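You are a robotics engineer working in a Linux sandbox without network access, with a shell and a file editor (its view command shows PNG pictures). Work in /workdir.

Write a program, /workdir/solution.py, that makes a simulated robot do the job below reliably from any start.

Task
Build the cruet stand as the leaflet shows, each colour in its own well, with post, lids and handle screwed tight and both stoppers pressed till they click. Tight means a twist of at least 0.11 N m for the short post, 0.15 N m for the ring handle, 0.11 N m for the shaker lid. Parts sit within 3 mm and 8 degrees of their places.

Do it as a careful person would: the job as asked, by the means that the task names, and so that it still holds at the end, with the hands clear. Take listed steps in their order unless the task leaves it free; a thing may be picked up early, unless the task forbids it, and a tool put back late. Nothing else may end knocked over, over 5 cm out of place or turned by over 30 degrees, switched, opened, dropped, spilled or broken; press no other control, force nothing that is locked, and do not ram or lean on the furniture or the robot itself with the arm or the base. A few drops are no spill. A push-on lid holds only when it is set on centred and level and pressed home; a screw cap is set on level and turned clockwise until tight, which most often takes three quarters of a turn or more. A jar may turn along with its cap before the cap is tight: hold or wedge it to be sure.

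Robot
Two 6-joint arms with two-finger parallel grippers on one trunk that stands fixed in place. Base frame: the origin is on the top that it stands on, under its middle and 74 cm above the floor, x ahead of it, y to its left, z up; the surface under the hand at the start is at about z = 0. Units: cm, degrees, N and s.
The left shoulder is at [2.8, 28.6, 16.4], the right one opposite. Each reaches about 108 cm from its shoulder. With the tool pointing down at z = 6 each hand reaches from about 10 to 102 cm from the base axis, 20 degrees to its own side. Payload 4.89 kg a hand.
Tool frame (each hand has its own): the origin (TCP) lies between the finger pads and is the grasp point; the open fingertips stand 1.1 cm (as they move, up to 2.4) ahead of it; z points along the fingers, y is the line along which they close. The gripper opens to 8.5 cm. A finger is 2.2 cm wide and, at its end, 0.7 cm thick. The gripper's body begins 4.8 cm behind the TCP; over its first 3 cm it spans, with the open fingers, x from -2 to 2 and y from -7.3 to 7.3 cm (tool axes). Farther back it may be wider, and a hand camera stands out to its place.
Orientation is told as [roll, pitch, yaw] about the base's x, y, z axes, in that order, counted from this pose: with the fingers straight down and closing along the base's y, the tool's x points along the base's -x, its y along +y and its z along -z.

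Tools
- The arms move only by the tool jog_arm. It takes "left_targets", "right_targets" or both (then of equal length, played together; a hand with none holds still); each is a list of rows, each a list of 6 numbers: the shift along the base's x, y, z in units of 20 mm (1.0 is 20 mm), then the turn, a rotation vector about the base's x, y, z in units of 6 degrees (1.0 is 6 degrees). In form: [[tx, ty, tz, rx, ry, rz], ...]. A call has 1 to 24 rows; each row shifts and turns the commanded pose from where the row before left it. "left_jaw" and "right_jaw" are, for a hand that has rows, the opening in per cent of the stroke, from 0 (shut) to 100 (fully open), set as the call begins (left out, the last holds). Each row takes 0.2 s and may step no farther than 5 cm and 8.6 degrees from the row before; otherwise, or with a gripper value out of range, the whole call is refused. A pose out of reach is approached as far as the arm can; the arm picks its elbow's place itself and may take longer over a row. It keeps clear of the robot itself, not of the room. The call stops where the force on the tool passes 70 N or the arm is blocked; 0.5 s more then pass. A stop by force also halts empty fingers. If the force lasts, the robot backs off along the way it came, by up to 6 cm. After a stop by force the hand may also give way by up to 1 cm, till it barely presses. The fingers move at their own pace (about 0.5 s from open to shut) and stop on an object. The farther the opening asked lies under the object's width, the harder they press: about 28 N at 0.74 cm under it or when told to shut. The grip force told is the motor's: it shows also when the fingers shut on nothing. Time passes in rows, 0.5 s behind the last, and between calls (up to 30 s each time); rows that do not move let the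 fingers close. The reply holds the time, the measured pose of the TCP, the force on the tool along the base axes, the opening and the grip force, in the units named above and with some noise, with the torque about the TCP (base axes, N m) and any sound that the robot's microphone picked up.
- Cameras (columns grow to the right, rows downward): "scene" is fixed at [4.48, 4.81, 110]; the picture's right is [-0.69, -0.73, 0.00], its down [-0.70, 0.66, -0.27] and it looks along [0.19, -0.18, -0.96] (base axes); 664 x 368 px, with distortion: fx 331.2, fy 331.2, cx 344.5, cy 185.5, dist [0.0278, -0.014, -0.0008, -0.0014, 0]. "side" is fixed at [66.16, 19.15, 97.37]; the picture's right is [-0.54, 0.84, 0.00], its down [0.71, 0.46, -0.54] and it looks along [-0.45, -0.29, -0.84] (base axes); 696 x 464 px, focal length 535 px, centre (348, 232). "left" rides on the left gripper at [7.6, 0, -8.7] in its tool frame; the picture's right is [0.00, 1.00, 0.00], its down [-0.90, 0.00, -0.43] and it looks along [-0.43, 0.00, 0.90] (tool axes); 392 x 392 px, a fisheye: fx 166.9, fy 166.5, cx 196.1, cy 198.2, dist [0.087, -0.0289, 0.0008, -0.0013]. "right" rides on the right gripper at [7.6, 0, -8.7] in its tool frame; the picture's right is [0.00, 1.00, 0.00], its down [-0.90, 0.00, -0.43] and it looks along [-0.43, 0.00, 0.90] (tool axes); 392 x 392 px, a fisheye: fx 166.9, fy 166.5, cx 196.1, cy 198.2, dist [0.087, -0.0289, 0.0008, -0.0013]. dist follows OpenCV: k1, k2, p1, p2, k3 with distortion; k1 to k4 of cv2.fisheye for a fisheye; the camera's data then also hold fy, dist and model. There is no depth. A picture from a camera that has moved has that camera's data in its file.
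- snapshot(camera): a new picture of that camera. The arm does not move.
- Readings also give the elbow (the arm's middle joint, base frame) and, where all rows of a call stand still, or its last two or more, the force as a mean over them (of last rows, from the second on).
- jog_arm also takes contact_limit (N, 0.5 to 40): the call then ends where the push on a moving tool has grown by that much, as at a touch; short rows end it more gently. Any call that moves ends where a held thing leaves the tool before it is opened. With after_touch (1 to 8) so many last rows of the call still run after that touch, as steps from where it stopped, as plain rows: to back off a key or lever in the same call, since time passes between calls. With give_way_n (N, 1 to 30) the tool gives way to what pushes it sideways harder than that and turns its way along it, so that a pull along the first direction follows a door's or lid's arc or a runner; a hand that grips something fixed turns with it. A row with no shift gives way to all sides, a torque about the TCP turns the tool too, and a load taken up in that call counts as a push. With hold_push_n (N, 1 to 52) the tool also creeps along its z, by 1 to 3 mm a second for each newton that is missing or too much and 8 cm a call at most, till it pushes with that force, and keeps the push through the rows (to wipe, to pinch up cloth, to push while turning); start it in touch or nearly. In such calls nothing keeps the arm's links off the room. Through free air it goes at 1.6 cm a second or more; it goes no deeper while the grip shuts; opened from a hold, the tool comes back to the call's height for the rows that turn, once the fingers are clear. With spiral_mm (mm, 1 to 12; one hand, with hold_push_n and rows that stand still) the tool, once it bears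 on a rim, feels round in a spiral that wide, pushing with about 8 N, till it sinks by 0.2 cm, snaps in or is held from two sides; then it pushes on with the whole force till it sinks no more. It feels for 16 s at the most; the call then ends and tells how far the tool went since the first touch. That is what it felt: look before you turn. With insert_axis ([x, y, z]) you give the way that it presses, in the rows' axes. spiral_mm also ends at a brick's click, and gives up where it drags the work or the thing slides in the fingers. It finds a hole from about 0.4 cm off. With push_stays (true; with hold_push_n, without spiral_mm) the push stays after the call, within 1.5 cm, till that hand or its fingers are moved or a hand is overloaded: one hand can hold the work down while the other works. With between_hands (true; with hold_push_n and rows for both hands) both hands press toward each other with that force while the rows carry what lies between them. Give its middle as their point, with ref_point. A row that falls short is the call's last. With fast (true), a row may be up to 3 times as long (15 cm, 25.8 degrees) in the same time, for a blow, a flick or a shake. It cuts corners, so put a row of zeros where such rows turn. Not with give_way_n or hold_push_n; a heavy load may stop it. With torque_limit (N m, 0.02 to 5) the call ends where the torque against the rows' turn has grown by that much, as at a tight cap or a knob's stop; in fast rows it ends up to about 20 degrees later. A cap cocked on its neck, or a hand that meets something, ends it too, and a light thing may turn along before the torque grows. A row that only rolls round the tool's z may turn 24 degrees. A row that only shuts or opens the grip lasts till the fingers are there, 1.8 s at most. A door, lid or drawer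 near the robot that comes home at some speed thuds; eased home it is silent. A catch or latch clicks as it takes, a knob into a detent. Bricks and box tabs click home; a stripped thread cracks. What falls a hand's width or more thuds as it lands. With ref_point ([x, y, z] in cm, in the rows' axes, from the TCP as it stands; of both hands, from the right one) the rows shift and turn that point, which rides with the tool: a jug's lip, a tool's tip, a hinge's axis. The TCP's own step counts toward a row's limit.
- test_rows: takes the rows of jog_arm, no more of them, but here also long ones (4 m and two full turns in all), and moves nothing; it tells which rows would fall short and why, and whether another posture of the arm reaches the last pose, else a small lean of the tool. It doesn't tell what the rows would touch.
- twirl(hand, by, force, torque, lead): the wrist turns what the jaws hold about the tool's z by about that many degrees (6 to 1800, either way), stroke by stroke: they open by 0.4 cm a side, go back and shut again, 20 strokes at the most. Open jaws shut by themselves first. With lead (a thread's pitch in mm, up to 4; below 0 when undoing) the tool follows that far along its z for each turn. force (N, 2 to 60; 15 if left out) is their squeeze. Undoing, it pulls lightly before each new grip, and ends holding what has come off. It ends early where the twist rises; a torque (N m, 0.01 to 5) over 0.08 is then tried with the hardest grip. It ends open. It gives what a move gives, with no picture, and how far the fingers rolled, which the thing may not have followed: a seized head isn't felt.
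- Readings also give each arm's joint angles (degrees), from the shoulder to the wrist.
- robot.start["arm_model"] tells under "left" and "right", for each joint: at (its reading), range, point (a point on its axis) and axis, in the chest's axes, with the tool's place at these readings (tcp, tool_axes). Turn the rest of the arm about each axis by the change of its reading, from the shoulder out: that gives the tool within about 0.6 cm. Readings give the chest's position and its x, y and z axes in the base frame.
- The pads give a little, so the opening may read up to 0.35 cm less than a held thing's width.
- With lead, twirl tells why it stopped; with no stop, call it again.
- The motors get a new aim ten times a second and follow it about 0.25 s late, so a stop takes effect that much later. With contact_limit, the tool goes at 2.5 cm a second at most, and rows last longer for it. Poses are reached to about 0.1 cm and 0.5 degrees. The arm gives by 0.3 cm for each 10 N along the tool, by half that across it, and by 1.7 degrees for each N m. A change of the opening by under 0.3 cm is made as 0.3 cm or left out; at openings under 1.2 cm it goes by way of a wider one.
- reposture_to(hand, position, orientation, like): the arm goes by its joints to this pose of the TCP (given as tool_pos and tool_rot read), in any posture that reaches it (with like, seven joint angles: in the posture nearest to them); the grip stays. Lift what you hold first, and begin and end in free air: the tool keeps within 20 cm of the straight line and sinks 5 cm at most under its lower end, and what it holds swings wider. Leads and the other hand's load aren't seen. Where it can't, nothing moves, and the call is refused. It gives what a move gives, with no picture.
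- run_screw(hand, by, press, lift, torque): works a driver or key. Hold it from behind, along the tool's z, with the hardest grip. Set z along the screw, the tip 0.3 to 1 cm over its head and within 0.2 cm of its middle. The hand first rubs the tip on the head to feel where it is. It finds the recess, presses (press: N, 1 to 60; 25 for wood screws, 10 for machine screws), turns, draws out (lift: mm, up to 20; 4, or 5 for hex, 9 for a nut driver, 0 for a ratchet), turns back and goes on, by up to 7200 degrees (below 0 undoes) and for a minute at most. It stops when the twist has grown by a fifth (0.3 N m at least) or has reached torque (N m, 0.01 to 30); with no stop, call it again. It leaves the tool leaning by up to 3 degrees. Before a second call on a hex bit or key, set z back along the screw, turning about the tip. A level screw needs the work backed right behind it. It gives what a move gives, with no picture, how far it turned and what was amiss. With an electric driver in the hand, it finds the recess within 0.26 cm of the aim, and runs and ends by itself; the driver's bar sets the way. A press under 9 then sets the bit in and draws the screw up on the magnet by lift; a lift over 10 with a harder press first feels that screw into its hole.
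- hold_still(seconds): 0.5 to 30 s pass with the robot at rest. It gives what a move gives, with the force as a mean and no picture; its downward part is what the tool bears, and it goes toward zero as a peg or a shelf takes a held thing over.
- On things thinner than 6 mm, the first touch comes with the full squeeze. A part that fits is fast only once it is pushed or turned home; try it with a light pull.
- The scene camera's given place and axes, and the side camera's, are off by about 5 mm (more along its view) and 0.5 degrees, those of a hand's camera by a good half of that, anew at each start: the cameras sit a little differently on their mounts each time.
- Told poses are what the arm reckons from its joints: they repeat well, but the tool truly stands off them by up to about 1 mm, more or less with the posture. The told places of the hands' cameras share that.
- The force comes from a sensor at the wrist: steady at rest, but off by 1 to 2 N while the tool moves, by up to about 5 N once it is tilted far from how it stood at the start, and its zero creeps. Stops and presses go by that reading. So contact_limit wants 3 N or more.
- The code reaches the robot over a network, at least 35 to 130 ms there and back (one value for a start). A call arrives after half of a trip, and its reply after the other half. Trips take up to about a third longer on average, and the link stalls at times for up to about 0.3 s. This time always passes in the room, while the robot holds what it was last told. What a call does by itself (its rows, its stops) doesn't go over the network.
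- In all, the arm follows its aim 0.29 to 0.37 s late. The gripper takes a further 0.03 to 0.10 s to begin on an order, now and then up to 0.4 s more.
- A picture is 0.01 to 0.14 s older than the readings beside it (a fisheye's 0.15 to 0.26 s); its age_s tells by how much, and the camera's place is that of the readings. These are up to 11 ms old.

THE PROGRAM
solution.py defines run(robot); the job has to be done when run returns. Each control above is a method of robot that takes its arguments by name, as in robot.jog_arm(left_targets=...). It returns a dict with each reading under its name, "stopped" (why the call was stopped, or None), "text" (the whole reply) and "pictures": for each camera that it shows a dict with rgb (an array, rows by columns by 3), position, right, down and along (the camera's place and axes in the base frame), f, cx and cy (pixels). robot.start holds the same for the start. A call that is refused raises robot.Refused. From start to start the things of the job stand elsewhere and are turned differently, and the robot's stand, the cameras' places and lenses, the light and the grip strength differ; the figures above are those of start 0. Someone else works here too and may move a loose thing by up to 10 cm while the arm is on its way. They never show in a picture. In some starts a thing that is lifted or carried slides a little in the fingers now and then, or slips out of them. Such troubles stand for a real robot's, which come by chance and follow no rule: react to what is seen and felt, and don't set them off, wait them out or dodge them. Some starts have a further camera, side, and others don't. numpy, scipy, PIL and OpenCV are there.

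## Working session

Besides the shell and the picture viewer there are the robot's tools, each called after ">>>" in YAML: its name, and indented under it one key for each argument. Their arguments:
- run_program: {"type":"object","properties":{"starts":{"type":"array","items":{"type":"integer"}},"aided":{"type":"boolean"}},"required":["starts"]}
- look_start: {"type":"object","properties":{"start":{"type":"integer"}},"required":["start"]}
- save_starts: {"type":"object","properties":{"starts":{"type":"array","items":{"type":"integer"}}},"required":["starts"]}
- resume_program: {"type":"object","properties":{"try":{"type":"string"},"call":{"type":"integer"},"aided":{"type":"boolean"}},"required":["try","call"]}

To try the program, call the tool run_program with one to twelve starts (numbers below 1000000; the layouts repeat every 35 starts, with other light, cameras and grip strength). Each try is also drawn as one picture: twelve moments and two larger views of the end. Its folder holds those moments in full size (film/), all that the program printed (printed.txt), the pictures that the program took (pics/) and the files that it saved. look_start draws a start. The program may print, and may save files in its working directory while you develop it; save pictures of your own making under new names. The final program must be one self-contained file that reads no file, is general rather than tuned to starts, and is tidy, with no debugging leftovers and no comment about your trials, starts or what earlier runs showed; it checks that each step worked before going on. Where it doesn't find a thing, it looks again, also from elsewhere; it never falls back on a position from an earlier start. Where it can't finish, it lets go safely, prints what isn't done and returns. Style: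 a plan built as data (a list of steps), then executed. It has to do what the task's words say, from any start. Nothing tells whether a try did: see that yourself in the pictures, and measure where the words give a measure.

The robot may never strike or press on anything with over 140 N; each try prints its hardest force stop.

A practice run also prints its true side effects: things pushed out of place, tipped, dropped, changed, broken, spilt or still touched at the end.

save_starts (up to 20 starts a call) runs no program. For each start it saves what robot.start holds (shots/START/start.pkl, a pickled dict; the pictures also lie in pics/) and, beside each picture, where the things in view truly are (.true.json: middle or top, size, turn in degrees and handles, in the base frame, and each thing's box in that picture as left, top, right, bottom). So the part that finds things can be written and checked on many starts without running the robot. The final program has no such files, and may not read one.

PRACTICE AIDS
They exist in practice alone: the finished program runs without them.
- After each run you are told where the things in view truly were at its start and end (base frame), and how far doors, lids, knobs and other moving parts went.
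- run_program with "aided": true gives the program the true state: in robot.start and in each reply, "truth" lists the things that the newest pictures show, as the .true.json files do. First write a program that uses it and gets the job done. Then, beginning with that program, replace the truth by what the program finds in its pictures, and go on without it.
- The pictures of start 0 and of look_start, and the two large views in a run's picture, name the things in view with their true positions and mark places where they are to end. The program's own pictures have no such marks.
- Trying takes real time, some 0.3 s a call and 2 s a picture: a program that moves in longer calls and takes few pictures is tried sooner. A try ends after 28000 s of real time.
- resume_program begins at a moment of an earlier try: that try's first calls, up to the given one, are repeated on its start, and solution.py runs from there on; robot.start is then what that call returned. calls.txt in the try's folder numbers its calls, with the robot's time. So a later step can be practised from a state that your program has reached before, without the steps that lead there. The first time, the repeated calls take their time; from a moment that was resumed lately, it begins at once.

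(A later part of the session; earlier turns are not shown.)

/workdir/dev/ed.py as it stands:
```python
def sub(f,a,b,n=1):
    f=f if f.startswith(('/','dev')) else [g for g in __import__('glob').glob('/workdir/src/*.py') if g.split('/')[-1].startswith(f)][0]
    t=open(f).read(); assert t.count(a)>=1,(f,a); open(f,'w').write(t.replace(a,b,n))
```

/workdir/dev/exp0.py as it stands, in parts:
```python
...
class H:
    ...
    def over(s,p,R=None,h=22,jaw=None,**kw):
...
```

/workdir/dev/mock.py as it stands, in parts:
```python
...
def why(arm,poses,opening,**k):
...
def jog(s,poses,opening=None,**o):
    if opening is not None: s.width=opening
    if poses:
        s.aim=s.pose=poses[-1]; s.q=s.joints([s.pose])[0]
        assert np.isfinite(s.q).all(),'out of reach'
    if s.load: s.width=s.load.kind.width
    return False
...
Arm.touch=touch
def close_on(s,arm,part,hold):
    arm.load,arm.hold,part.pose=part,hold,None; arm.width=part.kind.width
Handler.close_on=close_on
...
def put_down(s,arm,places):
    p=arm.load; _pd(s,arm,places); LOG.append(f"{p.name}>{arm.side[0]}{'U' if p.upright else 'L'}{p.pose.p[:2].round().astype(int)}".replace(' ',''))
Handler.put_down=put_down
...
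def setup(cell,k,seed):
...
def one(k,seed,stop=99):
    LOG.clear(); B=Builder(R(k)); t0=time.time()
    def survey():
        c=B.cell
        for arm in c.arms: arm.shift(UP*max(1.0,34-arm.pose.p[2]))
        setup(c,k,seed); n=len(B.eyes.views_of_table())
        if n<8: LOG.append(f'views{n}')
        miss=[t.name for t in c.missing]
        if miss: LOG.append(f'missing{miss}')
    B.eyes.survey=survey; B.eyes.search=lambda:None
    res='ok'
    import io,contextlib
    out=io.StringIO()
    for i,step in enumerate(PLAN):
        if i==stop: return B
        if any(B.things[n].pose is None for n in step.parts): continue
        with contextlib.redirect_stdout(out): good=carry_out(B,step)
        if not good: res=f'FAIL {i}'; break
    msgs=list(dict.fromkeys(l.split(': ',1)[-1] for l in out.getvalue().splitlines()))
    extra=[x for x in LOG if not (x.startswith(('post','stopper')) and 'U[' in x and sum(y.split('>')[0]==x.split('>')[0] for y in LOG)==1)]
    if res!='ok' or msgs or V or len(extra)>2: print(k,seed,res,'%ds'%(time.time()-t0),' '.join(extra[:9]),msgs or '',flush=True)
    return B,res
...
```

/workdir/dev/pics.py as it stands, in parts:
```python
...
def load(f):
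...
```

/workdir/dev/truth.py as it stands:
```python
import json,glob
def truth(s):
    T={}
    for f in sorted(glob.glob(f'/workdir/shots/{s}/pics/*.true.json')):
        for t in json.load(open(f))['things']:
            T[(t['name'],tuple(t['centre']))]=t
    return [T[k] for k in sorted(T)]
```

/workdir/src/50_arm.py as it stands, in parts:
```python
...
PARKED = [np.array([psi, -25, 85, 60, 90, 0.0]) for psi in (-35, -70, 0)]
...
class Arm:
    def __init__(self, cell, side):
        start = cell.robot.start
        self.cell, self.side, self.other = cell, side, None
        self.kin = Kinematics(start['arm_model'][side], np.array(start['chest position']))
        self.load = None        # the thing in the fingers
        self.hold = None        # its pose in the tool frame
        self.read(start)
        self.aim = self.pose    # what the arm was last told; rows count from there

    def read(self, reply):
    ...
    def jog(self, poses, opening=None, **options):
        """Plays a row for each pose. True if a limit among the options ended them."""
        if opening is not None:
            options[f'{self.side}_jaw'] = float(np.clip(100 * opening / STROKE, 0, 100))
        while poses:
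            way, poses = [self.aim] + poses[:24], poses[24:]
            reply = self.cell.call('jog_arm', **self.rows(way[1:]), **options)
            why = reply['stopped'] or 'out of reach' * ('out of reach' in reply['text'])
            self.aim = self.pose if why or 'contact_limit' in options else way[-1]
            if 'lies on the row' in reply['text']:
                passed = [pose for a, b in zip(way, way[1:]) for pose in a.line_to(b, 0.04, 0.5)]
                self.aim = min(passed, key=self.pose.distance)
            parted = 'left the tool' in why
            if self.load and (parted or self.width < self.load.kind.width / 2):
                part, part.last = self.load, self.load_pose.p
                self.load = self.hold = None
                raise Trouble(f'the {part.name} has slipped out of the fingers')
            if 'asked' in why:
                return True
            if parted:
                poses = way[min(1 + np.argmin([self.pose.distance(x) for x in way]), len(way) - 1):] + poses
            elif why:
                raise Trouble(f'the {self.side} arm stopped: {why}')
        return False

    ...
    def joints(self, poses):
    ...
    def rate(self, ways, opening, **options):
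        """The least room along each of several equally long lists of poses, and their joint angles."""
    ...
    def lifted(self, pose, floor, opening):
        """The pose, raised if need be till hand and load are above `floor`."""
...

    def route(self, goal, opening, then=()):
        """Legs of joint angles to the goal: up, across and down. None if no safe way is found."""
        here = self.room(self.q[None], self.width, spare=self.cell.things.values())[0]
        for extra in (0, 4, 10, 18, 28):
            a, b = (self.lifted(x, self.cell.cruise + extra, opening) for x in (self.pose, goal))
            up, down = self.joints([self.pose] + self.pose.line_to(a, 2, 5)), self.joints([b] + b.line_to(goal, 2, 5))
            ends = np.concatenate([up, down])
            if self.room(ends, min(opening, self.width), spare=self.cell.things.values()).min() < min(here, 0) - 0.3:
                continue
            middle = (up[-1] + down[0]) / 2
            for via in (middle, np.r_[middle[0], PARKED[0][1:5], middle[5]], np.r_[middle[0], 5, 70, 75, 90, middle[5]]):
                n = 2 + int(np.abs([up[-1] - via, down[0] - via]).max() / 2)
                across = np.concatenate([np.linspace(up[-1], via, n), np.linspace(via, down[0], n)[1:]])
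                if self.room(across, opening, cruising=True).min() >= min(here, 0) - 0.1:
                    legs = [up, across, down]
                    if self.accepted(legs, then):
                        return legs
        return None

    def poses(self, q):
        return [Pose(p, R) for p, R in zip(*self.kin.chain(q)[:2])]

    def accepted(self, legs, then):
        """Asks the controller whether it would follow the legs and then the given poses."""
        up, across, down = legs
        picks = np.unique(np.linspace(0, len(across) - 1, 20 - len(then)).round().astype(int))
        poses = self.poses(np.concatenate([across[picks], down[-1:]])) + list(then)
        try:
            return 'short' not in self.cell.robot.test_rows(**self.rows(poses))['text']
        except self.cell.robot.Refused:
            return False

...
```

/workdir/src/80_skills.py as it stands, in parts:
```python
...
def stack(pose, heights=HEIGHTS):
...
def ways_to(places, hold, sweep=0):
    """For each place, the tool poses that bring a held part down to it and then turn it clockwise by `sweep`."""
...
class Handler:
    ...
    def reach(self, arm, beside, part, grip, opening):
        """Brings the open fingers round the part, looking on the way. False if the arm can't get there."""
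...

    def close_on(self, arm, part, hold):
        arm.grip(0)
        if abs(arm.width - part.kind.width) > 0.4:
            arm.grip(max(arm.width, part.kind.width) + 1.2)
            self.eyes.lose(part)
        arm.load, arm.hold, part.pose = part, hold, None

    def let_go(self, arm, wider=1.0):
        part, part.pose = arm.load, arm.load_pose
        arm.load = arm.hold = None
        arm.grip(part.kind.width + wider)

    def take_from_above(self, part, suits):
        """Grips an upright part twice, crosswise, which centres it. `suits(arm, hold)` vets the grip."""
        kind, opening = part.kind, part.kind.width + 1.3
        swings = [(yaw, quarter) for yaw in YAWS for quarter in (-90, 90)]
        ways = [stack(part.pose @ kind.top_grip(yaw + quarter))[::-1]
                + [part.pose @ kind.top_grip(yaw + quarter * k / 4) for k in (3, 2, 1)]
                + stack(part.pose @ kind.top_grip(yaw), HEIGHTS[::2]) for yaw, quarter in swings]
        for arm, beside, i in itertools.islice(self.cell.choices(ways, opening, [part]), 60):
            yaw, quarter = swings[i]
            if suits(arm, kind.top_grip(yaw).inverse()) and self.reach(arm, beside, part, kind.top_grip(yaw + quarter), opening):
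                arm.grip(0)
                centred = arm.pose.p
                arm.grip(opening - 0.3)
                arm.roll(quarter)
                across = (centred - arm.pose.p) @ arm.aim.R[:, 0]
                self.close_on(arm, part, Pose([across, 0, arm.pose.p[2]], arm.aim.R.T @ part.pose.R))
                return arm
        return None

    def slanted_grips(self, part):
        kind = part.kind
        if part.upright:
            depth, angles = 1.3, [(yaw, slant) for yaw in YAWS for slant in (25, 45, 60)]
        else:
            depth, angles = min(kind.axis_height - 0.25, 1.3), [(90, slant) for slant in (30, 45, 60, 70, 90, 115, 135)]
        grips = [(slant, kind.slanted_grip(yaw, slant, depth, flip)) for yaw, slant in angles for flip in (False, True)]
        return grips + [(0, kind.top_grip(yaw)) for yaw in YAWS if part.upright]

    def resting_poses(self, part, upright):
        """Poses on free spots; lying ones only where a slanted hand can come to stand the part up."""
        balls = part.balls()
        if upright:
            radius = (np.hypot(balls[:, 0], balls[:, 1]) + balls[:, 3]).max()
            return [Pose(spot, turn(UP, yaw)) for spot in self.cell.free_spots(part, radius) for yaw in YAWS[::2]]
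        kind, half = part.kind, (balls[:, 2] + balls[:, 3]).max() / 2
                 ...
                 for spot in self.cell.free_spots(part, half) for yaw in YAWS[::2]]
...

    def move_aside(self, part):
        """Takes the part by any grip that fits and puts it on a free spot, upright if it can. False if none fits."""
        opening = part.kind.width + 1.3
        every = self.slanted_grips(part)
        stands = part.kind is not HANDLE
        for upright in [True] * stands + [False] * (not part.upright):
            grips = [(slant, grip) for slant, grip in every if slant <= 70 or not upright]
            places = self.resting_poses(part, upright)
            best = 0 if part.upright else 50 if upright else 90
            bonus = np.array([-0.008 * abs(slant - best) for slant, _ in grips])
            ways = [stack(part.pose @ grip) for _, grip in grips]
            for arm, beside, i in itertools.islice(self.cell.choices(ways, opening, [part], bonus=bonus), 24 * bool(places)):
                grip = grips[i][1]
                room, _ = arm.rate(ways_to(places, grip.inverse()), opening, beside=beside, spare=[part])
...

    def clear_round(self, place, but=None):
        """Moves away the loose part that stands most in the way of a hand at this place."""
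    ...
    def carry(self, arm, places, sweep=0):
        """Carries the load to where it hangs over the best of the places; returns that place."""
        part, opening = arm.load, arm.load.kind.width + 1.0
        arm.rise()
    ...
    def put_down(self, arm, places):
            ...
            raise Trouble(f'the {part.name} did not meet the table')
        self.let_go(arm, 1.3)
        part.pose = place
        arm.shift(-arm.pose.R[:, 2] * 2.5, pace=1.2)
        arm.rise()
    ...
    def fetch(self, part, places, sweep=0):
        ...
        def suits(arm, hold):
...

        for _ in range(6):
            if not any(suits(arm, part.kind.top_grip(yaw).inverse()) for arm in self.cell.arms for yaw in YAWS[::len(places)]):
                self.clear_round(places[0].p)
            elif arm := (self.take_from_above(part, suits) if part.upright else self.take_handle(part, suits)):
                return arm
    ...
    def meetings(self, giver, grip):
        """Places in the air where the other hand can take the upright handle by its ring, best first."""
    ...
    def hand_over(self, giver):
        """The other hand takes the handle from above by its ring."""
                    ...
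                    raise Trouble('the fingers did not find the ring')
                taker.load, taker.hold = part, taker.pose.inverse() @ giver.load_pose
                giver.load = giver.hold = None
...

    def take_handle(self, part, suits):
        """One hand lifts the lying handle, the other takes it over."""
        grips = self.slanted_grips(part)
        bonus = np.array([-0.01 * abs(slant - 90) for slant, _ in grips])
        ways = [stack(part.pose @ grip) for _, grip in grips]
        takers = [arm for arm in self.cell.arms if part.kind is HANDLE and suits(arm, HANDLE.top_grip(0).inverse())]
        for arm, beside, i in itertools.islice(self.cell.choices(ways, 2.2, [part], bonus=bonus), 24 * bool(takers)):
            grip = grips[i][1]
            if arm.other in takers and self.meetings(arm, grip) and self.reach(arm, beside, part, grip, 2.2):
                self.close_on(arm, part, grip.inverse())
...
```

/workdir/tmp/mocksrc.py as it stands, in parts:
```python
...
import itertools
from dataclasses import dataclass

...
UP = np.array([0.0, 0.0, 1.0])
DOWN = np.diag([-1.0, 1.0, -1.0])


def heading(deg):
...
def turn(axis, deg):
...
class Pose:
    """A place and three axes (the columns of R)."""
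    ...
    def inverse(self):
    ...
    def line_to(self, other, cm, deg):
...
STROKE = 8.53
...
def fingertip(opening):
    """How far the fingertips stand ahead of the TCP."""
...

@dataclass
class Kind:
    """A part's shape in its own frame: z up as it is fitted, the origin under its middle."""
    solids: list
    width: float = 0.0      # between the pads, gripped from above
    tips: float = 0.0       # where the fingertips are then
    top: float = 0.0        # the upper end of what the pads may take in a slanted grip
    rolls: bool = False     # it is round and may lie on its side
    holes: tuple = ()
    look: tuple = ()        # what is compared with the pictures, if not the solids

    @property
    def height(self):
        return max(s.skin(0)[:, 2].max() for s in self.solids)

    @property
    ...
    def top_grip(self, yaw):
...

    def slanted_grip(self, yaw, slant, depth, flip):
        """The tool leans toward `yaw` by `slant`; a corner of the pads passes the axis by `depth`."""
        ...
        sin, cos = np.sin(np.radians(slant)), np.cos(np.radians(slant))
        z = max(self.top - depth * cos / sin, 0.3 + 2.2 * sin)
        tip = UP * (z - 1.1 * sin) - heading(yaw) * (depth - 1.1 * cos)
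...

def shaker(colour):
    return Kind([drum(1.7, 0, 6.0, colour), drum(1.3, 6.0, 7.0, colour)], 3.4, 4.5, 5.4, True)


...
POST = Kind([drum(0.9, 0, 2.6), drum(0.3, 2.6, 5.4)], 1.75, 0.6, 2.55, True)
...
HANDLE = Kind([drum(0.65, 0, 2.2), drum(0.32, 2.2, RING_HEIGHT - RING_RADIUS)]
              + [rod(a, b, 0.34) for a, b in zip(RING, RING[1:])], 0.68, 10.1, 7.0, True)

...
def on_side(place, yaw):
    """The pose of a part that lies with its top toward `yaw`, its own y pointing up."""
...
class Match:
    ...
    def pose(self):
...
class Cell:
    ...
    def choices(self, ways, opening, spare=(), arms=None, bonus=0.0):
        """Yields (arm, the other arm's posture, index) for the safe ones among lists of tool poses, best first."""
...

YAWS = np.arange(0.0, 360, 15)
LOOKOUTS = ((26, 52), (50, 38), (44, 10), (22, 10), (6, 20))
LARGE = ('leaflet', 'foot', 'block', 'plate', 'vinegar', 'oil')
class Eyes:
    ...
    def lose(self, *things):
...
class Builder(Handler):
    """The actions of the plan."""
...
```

```bash
cd /workdir && python3 - <<'P'
import sys; sys.path.insert(0,'dev')
from ed import sub
t=open('src/50_arm.py').read()
a=t.index('    def route('); b=t.index('    def poses(')
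t=t[:a]+'''    def crossings(self, start, end, opening, least, thorough):
        """Yields safe ways through the air from one posture to another, as lists of legs."""
        def leg(a, b):
            return np.linspace(a, b, 2 + int(np.abs(a - b).max() / 2))

        def safe(a, b):
            return all(self.room(q, opening, cruising=True).min() >= least for q in (leg(a, b)[::8], leg(a, b)))

        def length(*stops):
            return np.linalg.norm(np.diff([start, *stops, end], axis=0) * [3, 3, 2, 1, 1, 0.5], axis=1).sum()

        middle = (start + end) / 2
        if not thorough:
            for via in (middle, np.r_[middle[0], PARKED[0][1:5], middle[5]], np.r_[middle[0], 5, 70, 75, 90, middle[5]]):
                if safe(start, via) and safe(via, end):
                    yield [np.concatenate([leg(start, via), leg(via, end)[1:]])]
            return
        low, high = np.minimum(start, end) - [30, 35, 40, 40, 30, 20], np.maximum(start, end) + [30, 15, 20, 30, 30, 20]
        vias = np.random.default_rng(0).uniform(low, high, (300, 6))
        vias = sorted(vias[self.room(vias, opening, cruising=True) > 1.5], key=length)[:50]
        pairs = itertools.product([v for v in vias if safe(start, v)], [v for v in vias if safe(v, end)])
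        for a, b in sorted(pairs, key=lambda pair: length(*pair))[:30]:
            if safe(a, b):
                yield [leg(start, a), leg(a, b), leg(b, end)]

    def route(self, goal, opening, then=()):
        """Legs of joint angles to the goal: up, across and down. None if no safe way is found."""
        things = self.cell.things.values()
        least = min(self.room(self.q[None], self.width, spare=things)[0], 0)
        for extra, thorough in [(cm, False) for cm in (0, 4, 10, 18, 28)] + [(0, True), (6, True)]:
            a, b = (self.lifted(x, self.cell.cruise + extra, opening) for x in (self.pose, goal))
            up, down = self.joints([self.pose] + self.pose.line_to(a, 2, 5)), self.joints([b] + b.line_to(goal, 2, 5))
            if self.room(np.concatenate([up, down]), min(opening, self.width), spare=things).min() >= least - 0.3:
                for across in itertools.islice(self.crossings(up[-1], down[0], opening, least - 0.1, thorough), 3):
                    if self.accepted(np.concatenate(across + [down[-1:]]), then):
                        return [up, *across, down]
        return None

'''+t[b:]
a=t.index('    def accepted('); b=t.index('        try:\n            return \'short\'')
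t=t[:a]+'''    def accepted(self, q, then):
        """Asks the controller whether it would follow these joint angles and then the given poses."""
        picks = np.unique(np.linspace(0, len(q) - 2, 22 - len(then)).round().astype(int))
        poses = self.poses(q[[*picks, -1]]) + list(then)
'''+t[b:]
open('src/50_arm.py','w').write(t)
sub('50','''        self.hold = None        # its pose in the tool frame
''','''        self.hold = None        # its pose in the tool frame
        self.span = 0.0         # its width between the pads
''')
sub('50','self.width < self.load.kind.width / 2','self.width < self.span / 2')
sub('30','''@dataclass
class Kind:''','''@dataclass
class Grip:
    pose: Pose              # of the tool, in the part's frame
    width: float
    play: float = 1.3       # how much wider the fingers come down
    cost: float = 0.0
    erects: bool = True     # the part can be stood upright in this grip

    @property
    def opening(self):
        return self.width + self.play


@dataclass
class Kind:''')
sub('30','''    def slanted_grip(self, yaw, slant, depth, flip):''','''    def slanted_grip(self, yaw, slant, depth, flip, top=None):''')
sub('30','z = max(self.top - depth','z = max((top or self.top) - depth')
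sub('30','''

def shaker(colour):''','''
    def end_grip(self, lean, side):
        """Of the lying part, by its two ends."""
        R = turn(UP, lean) @ np.array([[side, 0, 0], [0, 0, -1], [0, side, 0]])
        sin, cos, above = abs(np.sin(np.radians(lean))), np.cos(np.radians(lean)), min(self.axis_height - 0.25, 1.0)
        inset = min(above / (sin + cos), 1.1) if lean else 1.1
        tip = UP * self.height / 2 + R[:, 2] * (above - inset * sin) / cos - R[:, 0] * np.sign(R[1, 0]) * (inset - 1.1)
        return Pose(tip - R[:, 2] * fingertip(self.height), R)

    def grips(self, upright):
        """Every way to take the part just to move it."""
        found, flips = [], (False, True)
        if upright:
            found += [Grip(self.top_grip(yaw), self.width) for yaw in YAWS]
            found += [Grip(self.slanted_grip(yaw, slant, 1.3, flip), self.width, cost=0.008 * slant)
                      for yaw in YAWS for slant in (25, 45, 60) for flip in flips if self.top > 2]
        else:
            depth = min(self.axis_height - 0.25, 1.3)
            for top, slant, flip in itertools.product([self.top, *self.other_tops], (30, 45, 60, 70, 90, 115, 135), flips):
                erects = slant <= 70 and not self.other_tops
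                cost = 0.008 * abs(slant - (50 if erects else 90)) + 0.2 * (top != self.top)
                found.append(Grip(self.slanted_grip(90, slant, depth, flip, top), self.width, cost=cost, erects=erects))
            found += [Grip(self.end_grip(lean, side), self.height, cost=0.4 + 0.008 * abs(lean), erects=False)
                      for lean in (0, 25, -25, 45, -45) for side in (1, -1) if self.height < STROKE - 1.2]
        return found + [replace(grip, play=0.7, cost=grip.cost + 0.7) for grip in found]


def shaker(colour):''')
sub('30','''    holes: tuple = ()
''','''    other_tops: tuple = ()  # further choices of `top` on a long part that can't stand
    holes: tuple = ()
''')
sub('30','0.68, 10.1, 7.0, True)','0.68, 10.1, 7.0, True, (4.8, 9.4))')
sub('00','from dataclasses import dataclass','from dataclasses import dataclass, replace')
sub('70','YAWS = np.arange(0.0, 360, 15)\n','')
sub('10','DOWN = np.diag([-1.0, 1.0, -1.0])\n','DOWN = np.diag([-1.0, 1.0, -1.0])\nYAWS = np.arange(0.0, 360, 15)\n')
t=open('src/80_skills.py').read()
a=t.index('    def slanted_grips('); b=t.index('    def resting_poses(')
t=t[:a]+'''    def ranked(self, part, grips):
        """Yields (arm, the other arm's posture, grip) for the grips that there is room for, best first."""
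        for opening, alike in itertools.groupby(sorted(grips, key=lambda g: (-g.play, g.width)), lambda g: g.opening):
            alike = list(alike)
            ways, costs = [stack(part.pose @ grip.pose) for grip in alike], np.array([grip.cost for grip in alike])
            for arm, beside, i in itertools.islice(self.cell.choices(ways, opening, [part], bonus=costs.min() - costs), 16):
                yield arm, beside, alike[i]

    def take(self, arm, beside, part, grip):
        if not self.reach(arm, beside, part, grip.pose, grip.opening):
            return False
        self.close_on(arm, part, grip.pose.inverse(), grip.width)
        return True

'''+t[b:]
a=t.index('    def move_aside('); b=t.index('    def clear_round(')
t=t[:a]+'''    def move_aside(self, part):
        """Takes the part by any grip that fits and puts it on a free spot, upright if it can. False if none fits."""
        every = part.kind.grips(part.upright)
        for upright, grips in ((True, [g for g in every if g.erects]), (False, every * (not part.upright))):
            places = self.resting_poses(part, upright) if grips else []
            for arm, beside, grip in self.ranked(part, grips if places else []):
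                room, _ = arm.rate(ways_to(places, grip.pose.inverse()), grip.width + 1.3, beside=beside, spare=[part])
                if room.max() > 0.1 and self.take(arm, beside, part, grip):
                    self.put_down(arm, places)
                    return True
        return False

'''+t[b:]
a=t.index('    def take_handle(')
t=t[:a]+'''    def take_handle(self, part, suits):
        """One hand lifts the lying handle, the other takes it over."""
        takers = [arm for arm in self.cell.arms if suits(arm, HANDLE.top_grip(0).inverse())]
        grips = [grip for grip in HANDLE.grips(False) if grip.pose([0, 0, 2.4])[2] < HANDLE.top]
        for arm, beside, grip in self.ranked(part, grips):
            if arm.other in takers and self.meetings(arm, grip.pose) and self.take(arm, beside, part, grip):
                return self.hand_over(arm)
        return None
'''
open('src/80_skills.py','w').write(t)
sub('80','''    def close_on(self, arm, part, hold):
        arm.grip(0)
        if abs(arm.width - part.kind.width) > 0.4:
            arm.grip(max(arm.width, part.kind.width) + 1.2)
            self.eyes.lose(part)
        arm.load, arm.hold, part.pose = part, hold, None
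''','''    def close_on(self, arm, part, hold, width):
        arm.grip(0)
        if abs(arm.width - width) > 0.4:
            arm.grip(max(arm.width, width) + 0.7)
            self.eyes.lose(part)
        arm.load, arm.hold, arm.span, part.pose = part, hold, width, None
''')
sub('80','''    def let_go(self, arm, wider=1.0):
        part, part.pose = arm.load, arm.load_pose
        arm.load = arm.hold = None
        arm.grip(part.kind.width + wider)

''','')
sub('80','''        self.let_go(arm, 1.3)
        part.pose = place
''','''        part.pose, arm.load = place, None
        arm.grip(arm.span + 1.3)
''')
sub('80','arm.aim.R.T @ part.pose.R))','arm.aim.R.T @ part.pose.R), kind.width)')
sub('80','arm.load, arm.load.kind.width + 1.0','arm.load, arm.span + 1.0')
sub('80','''taker.load, taker.hold = part, taker.pose.inverse() @ giver.load_pose''','''taker.load, taker.hold, taker.span = part, taker.pose.inverse() @ giver.load_pose, HANDLE.width''')
sub('80','''        for _ in range(6):
            if not any(''','''        take = self.take_handle if part.kind is HANDLE else self.take_from_above
        for _ in range(6):
            if not any(''')
sub('80','''elif arm := (self.take_from_above(part, suits) if part.upright else self.take_handle(part, suits)):''','''elif part.upright != (part.kind is HANDLE) and (arm := take(part, suits)):''')
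sub('dev/mock.py',"""def close_on(s,arm,part,hold):
    arm.load,arm.hold,part.pose=part,hold,None; arm.width=part.kind.width""","""def close_on(s,arm,part,hold,w):
    arm.load,arm.hold,part.pose=part,hold,None; arm.width=arm.span=w""")
sub('dev/mock.py',"s.width=s.load.kind.width","s.width=s.span")
sub('dev/mock.py',"{p.pose.p[:2].round().astype(int)}\".replace(' ','')","{'e'*(abs(arm.span-p.kind.width)>.1)}({p.pose.p[0]:.0f},{p.pose.p[1]:.0f})\"")
sub('dev/mock.py',"'U[' in x","'U(' in x")
sub('dev/mock.py',"len(extra)>2","len(extra)>5")
P
cat > tmp/t.py <<'P'
import sys; sys.path.insert(0,'dev')
from mock import *
for lean in (0,25,-45):
  for side in (1,-1):
    g=on_side(UP*.9,0)@POST.end_grip(lean,side); tip=g([[s*1.1,0,fingertip(5.4)] for s in (-1,1)]); print(lean,side,np.linalg.det(g.R).round(2),tip.round(2).tolist(),g.R[:,2])
P
python3 tmp/t.py; time python3 dev/mock.py 0 34
```

```text
0 1 1.0 [[2.7, -1.1, 0.27], [2.7, 1.1, 0.27]] [ 0.  0. -1.]
0 -1 1.0 [[2.7, 1.1, 0.27], [2.7, -1.1, 0.27]] [ 0.  0. -1.]
25 1 1.0 [[2.7, -0.23, 0.27], [2.7, 1.77, 1.2]] [ 0.   0.4 -0.9]
25 -1 1.0 [[2.7, 1.77, 1.2], [2.7, -0.23, 0.27]] [ 0.   0.4 -0.9]
-45 1 1.0 [[2.7, -1.56, 1.83], [2.7, 0.0, 0.27]] [ 0.  -0.7 -0.7]
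-45 -1 1.0 [[2.7, 0.0, 0.27], [2.7, -1.56, 1.83]] [ 0.  -0.7 -0.7]
1 0 FAIL 7 18s oil>rU(26,-8) ['there is no room for the hand']
0 0 ok 28s oil>rU(30,22) cup>rU(18,-16) lid 1>rU(18,-16) stopper 1>rL(47,-19) stopper 1>rU(18,-16) stopper 2>rL(46,-4) stopper 2>rU(46,-2) 
2 0 FAIL 7 20s oil>rU(26,-24) ['there is no room for the hand']
6 0 FAIL 8 15s  ['there is no room for the hand']
7 0 FAIL 7 14s vinegar>rU(66,-32) ['there is no room for the hand']
4 CRASH y", line 48, in put_down
    p=arm.load; _pd(s,arm,places); LOG.append(f"{p.name}>{arm.side[0]}{'U' if p.upright else 'L'}{'e'*(abs(arm.span-p.kind.width)>.1)}({p.pose.p[0]:.0f},{p.pose.p[1]:.0f})")
                                                                                                  ~~~^^~~~~~~~~~~~~~~~~~~~~~~~~~~~~~~
TypeError: can't multiply sequence by non-int of type 'numpy.bool'

8 0 FAIL 7 23s vinegar>rU(36,-20) oil>lU(22,-10) ['there is no room for the hand']
9 0 FAIL 7 12s vinegar>lU(38,-6) ['there is no room for the hand']
11 0 FAIL 8 18s post>rL(48,-41) post>rU(20,-16) pepper>lU(22,20) ['there is no room for the hand']
10 0 ok 20s vinegar>lU(32,-2) oil>rU(32,-2) stopper 1>lL(23,-3) stopper 1>lU(32,-8) stopper 2>lL(31,-1) stopper 2>lU(30,0) 
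13 0 FAIL 7 16s  ['there is no room for the hand']
14 0 ok 33s oil>rU(22,8) post>rL(55,26) post>lU(38,2) stopper 1>rL(47,-31) stopper 1>rU(46,-16) handle>rL(22,8) 
17 CRASH y", line 48, in put_down
    p=arm.load; _pd(s,arm,places); LOG.append(f"{p.name}>{arm.side[0]}{'U' if p.upright else 'L'}{'e'*(abs(arm.span-p.kind.width)>.1)}({p.pose.p[0]:.0f},{p.pose.p[1]:.0f})")
                                                                                                  ~~~^^~~~~~~~~~~~~~~~~~~~~~~~~~~~~~~
TypeError: can't multiply sequence by non-int of type 'numpy.bool'

19 CRASH y", line 48, in put_down
    p=arm.load; _pd(s,arm,places); LOG.append(f"{p.name}>{arm.side[0]}{'U' if p.upright else 'L'}{'e'*(abs(arm.span-p.kind.width)>.1)}({p.pose.p[0]:.0f},{p.pose.p[1]:.0f})")
                                                                                                  ~~~^^~~~~~~~~~~~~~~~~~~~~~~~~~~~~~~
TypeError: can't multiply sequence by non-int of type 'numpy.bool'

21 0 FAIL 7 16s vinegar>lU(14,-14) salt>rU(32,-16) ['there is no room for the hand']
22 0 ok 21s post>lL(52,51) post>lU(32,30) pepper>lU(18,16) salt>lU(18,16) oil>rU(42,-10) handle>lL(25,-16) 
16 CRASH y", line 48, in put_down
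    p=arm.load; _pd(s,arm,places); LOG.append(f"{p.name}>{arm.side[0]}{'U' if p.upright else 'L'}{'e'*(abs(arm.span-p.kind.width)>.1)}({p.pose.p[0]:.0f},{p.pose.p[1]:.0f})")
                                                                                                  ~~~^^~~~~~~~~~~~~~~~~~~~~~~~~~~~~~~
TypeError: can't multiply sequence by non-int of type 'numpy.bool'

20 0 ok 64s oil>rU(28,0) cup>lU(28,-12) salt>lU(20,-12) lid 1>lU(28,-12) stopper 2>rL(41,-3) stopper 2>rU(42,-2) ['no way to carry the cup']
24 0 FAIL 12 22s  ['there is no room for the hand']
25 0 FAIL 12 25s  ['there is no room for the hand']
28 0 FAIL 8 18s  ['there is no room for the hand']
29 0 FAIL 3 18s vinegar>rU(46,-18) salt>rU(28,-8) ['there is no room for the hand']
30 0 ok 28s vinegar>lU(42,-16) pepper>lU(22,-10) stopper 1>lL(23,-11) stopper 1>lU(32,12) stopper 2>lL(21,-9) stopper 2>lU(32,12) 
31 0 FAIL 7 20s oil>rU(18,-16) oil>rU(26,-20) ['there is no room for the hand']
33 0 FAIL 7 17s vinegar>lU(22,-4) salt>rU(28,-16) ['there is no room for the hand']
32 0 FAIL 7 23s oil>rU(36,-22) cup>rU(24,-20) vinegar>rU(36,18) ['there is no room for the hand']
34 0 FAIL 8 14s  ['there is no room for the hand']
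ok 14 of 35
real	5m58.666s
user	10m48.321s
sys	0m44.300s
```

```bash
cd /workdir
python3 - <<'P'
import sys; sys.path.insert(0,'dev')
from ed import sub
sub('30',' for flip in flips if self.top > 2]',' for flip in flips]')
sub('dev/mock.py',"'e'*(abs(arm.span-p.kind.width)>.1)","'e'*int(abs(arm.span-p.kind.width)>.1)")
P
cat > tmp/d3.py <<'P'
import sys; sys.path.insert(0,'dev')
from mock import *
def f(a):
    k,name=a; B=Builder(R(k)); setup(B.cell,k,0); part=B.things[name]
    s=f'{k} {name} {part.pose.p[:2]} {part.pose.R[:2,2]}'
    for arm in B.cell.arms:
        G=[g for g in part.kind.grips(part.upright) if not part.upright or g.cost==0]; best=[]
        for g in G: best.append(arm.rate([stack(part.pose@g.pose)],g.opening,beside=PARKED[0],spare=[part])[0][0])
        g=G[int(np.argmax(best))]; s+=f' | {arm.side} w{g.opening:.1f} n{sum(np.array(best)>0)} '+why(arm,stack(part.pose@g.pose),g.opening,beside=PARKED[0],spare=[part])
    print(s,flush=True)
for a in eval(sys.argv[1]): f(a)
P
python3 tmp/d3.py "[(0,'cup'),(0,'lid 1'),(1,'lid 1'),(2,'lid 1'),(6,'lid 2'),(7,'lid 1'),(8,'lid 1'),(9,'lid 1'),(11,'lid 2'),(13,'lid 1'),(21,'lid 1'),(28,'lid 2'),(29,'plate'),(24,'stopper 2'),(25,'stopper 2')]"
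```

```text
0 cup [ 11.5 -24.4] [0. 0.] | left w4.1 n0 slack -3 | right w4.1 n4 slack 0.3
0 lid 1 [42.2 -6.1] [0. 0.] | left w4.6 n23 fingers 2.2 lid 2 | right w4.6 n23 fingers 2.2 lid 2
1 lid 1 [ 19.5 -40.3] [0. 0.] | left w4.6 n0 slack 1 | right w4.6 n0 slack -8
2 lid 1 [11.3 27. ] [0. 0.] | left w4.6 n0 slack -4 | right w4.6 n0 slack -3
6 lid 2 [ 19.4 -40.8] [0. 0.] | left w4.6 n0 slack -1 | right w4.6 n0 slack -12
7 lid 1 [ 17.1 -21. ] [0. 0.] | left w4.6 n0 slack -1 | right w4.6 n0 slack 0
8 lid 1 [ 18.3 -35.7] [0. 0.] | left w4.6 n0 slack -2 | right w4.6 n0 slack -4
9 lid 1 [ 10.8 -28.2] [0. 0.] | left w4.6 n0 slack -0 | right w4.6 n0 slack -1
11 lid 2 [ 20.7 -41.7] [0. 0.] | left w4.6 n0 slack -2 | right w4.6 n0 slack -1
13 lid 1 [ 49.2 -37.1] [0. 0.] | left w4.6 n0 slack -99 | right w4.6 n23 palm 2.3 lid 1
21 lid 1 [16.  23.3] [0. 0.] | left w4.6 n0 slack 1 | right w4.6 n0 slack -4
28 lid 2 [ 22.1 -41. ] [0. 0.] | left w4.6 n0 slack 0 | right w4.6 n0 slack -2
29 plate [ 10.1 -25.8] [0. 0.] | left w3.3 n0 slack -3 | right w3.3 n0 slack -2
24 stopper 2 [53.1 24.2] [0.8 0.6] | left w4.6 n0 fingers -0.1 block | right w4.6 n0 fingers -0.1 block
25 stopper 2 [51.9 24.1] [-0.9 -0.4] | left w4.0 n0 fingers -0.1 block | right w4.0 n0 fingers -0.1 block
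```

```bash
cd /workdir && wc -l src/*.py dev/*.py
```

```text
     9 src/00_head.py
   148 src/10_geometry.py
   110 src/20_robot.py
   154 src/30_parts.py
   240 src/40_vision.py
    82 src/45_edges.py
   248 src/50_arm.py
    85 src/60_cell.py
   220 src/70_eyes.py
   200 src/80_skills.py
   259 src/85_fitting.py
    52 src/90_plan.py
    48 dev/aid.py
    19 dev/an_probe.py
    22 dev/base0.py
    27 dev/cam.py
     3 dev/ed.py
    73 dev/exp0.py
    88 dev/harness.py
   113 dev/mock.py
    16 dev/mont.py
    36 dev/overlay.py
     6 dev/pics.py
    25 dev/plot_layouts.py
     6 dev/show_data.py
    31 dev/stats0.py
     7 dev/truth.py
    21 dev/tv.py
    34 dev/tv2.py
    15 dev/tv3.py
    13 dev/tv4.py
    25 dev/tv5.py
    40 dev/tv6.py
    12 dev/tv7.py
     6 dev/vdata.py
    22 dev/x1.py
    12 dev/x2.py
    20 dev/x3.py
    12 dev/x4.py
    11 dev/x5.py
    30 dev/x_collect.py
    32 dev/x_lid.py
    29 dev/x_probe.py
  2661 total
```

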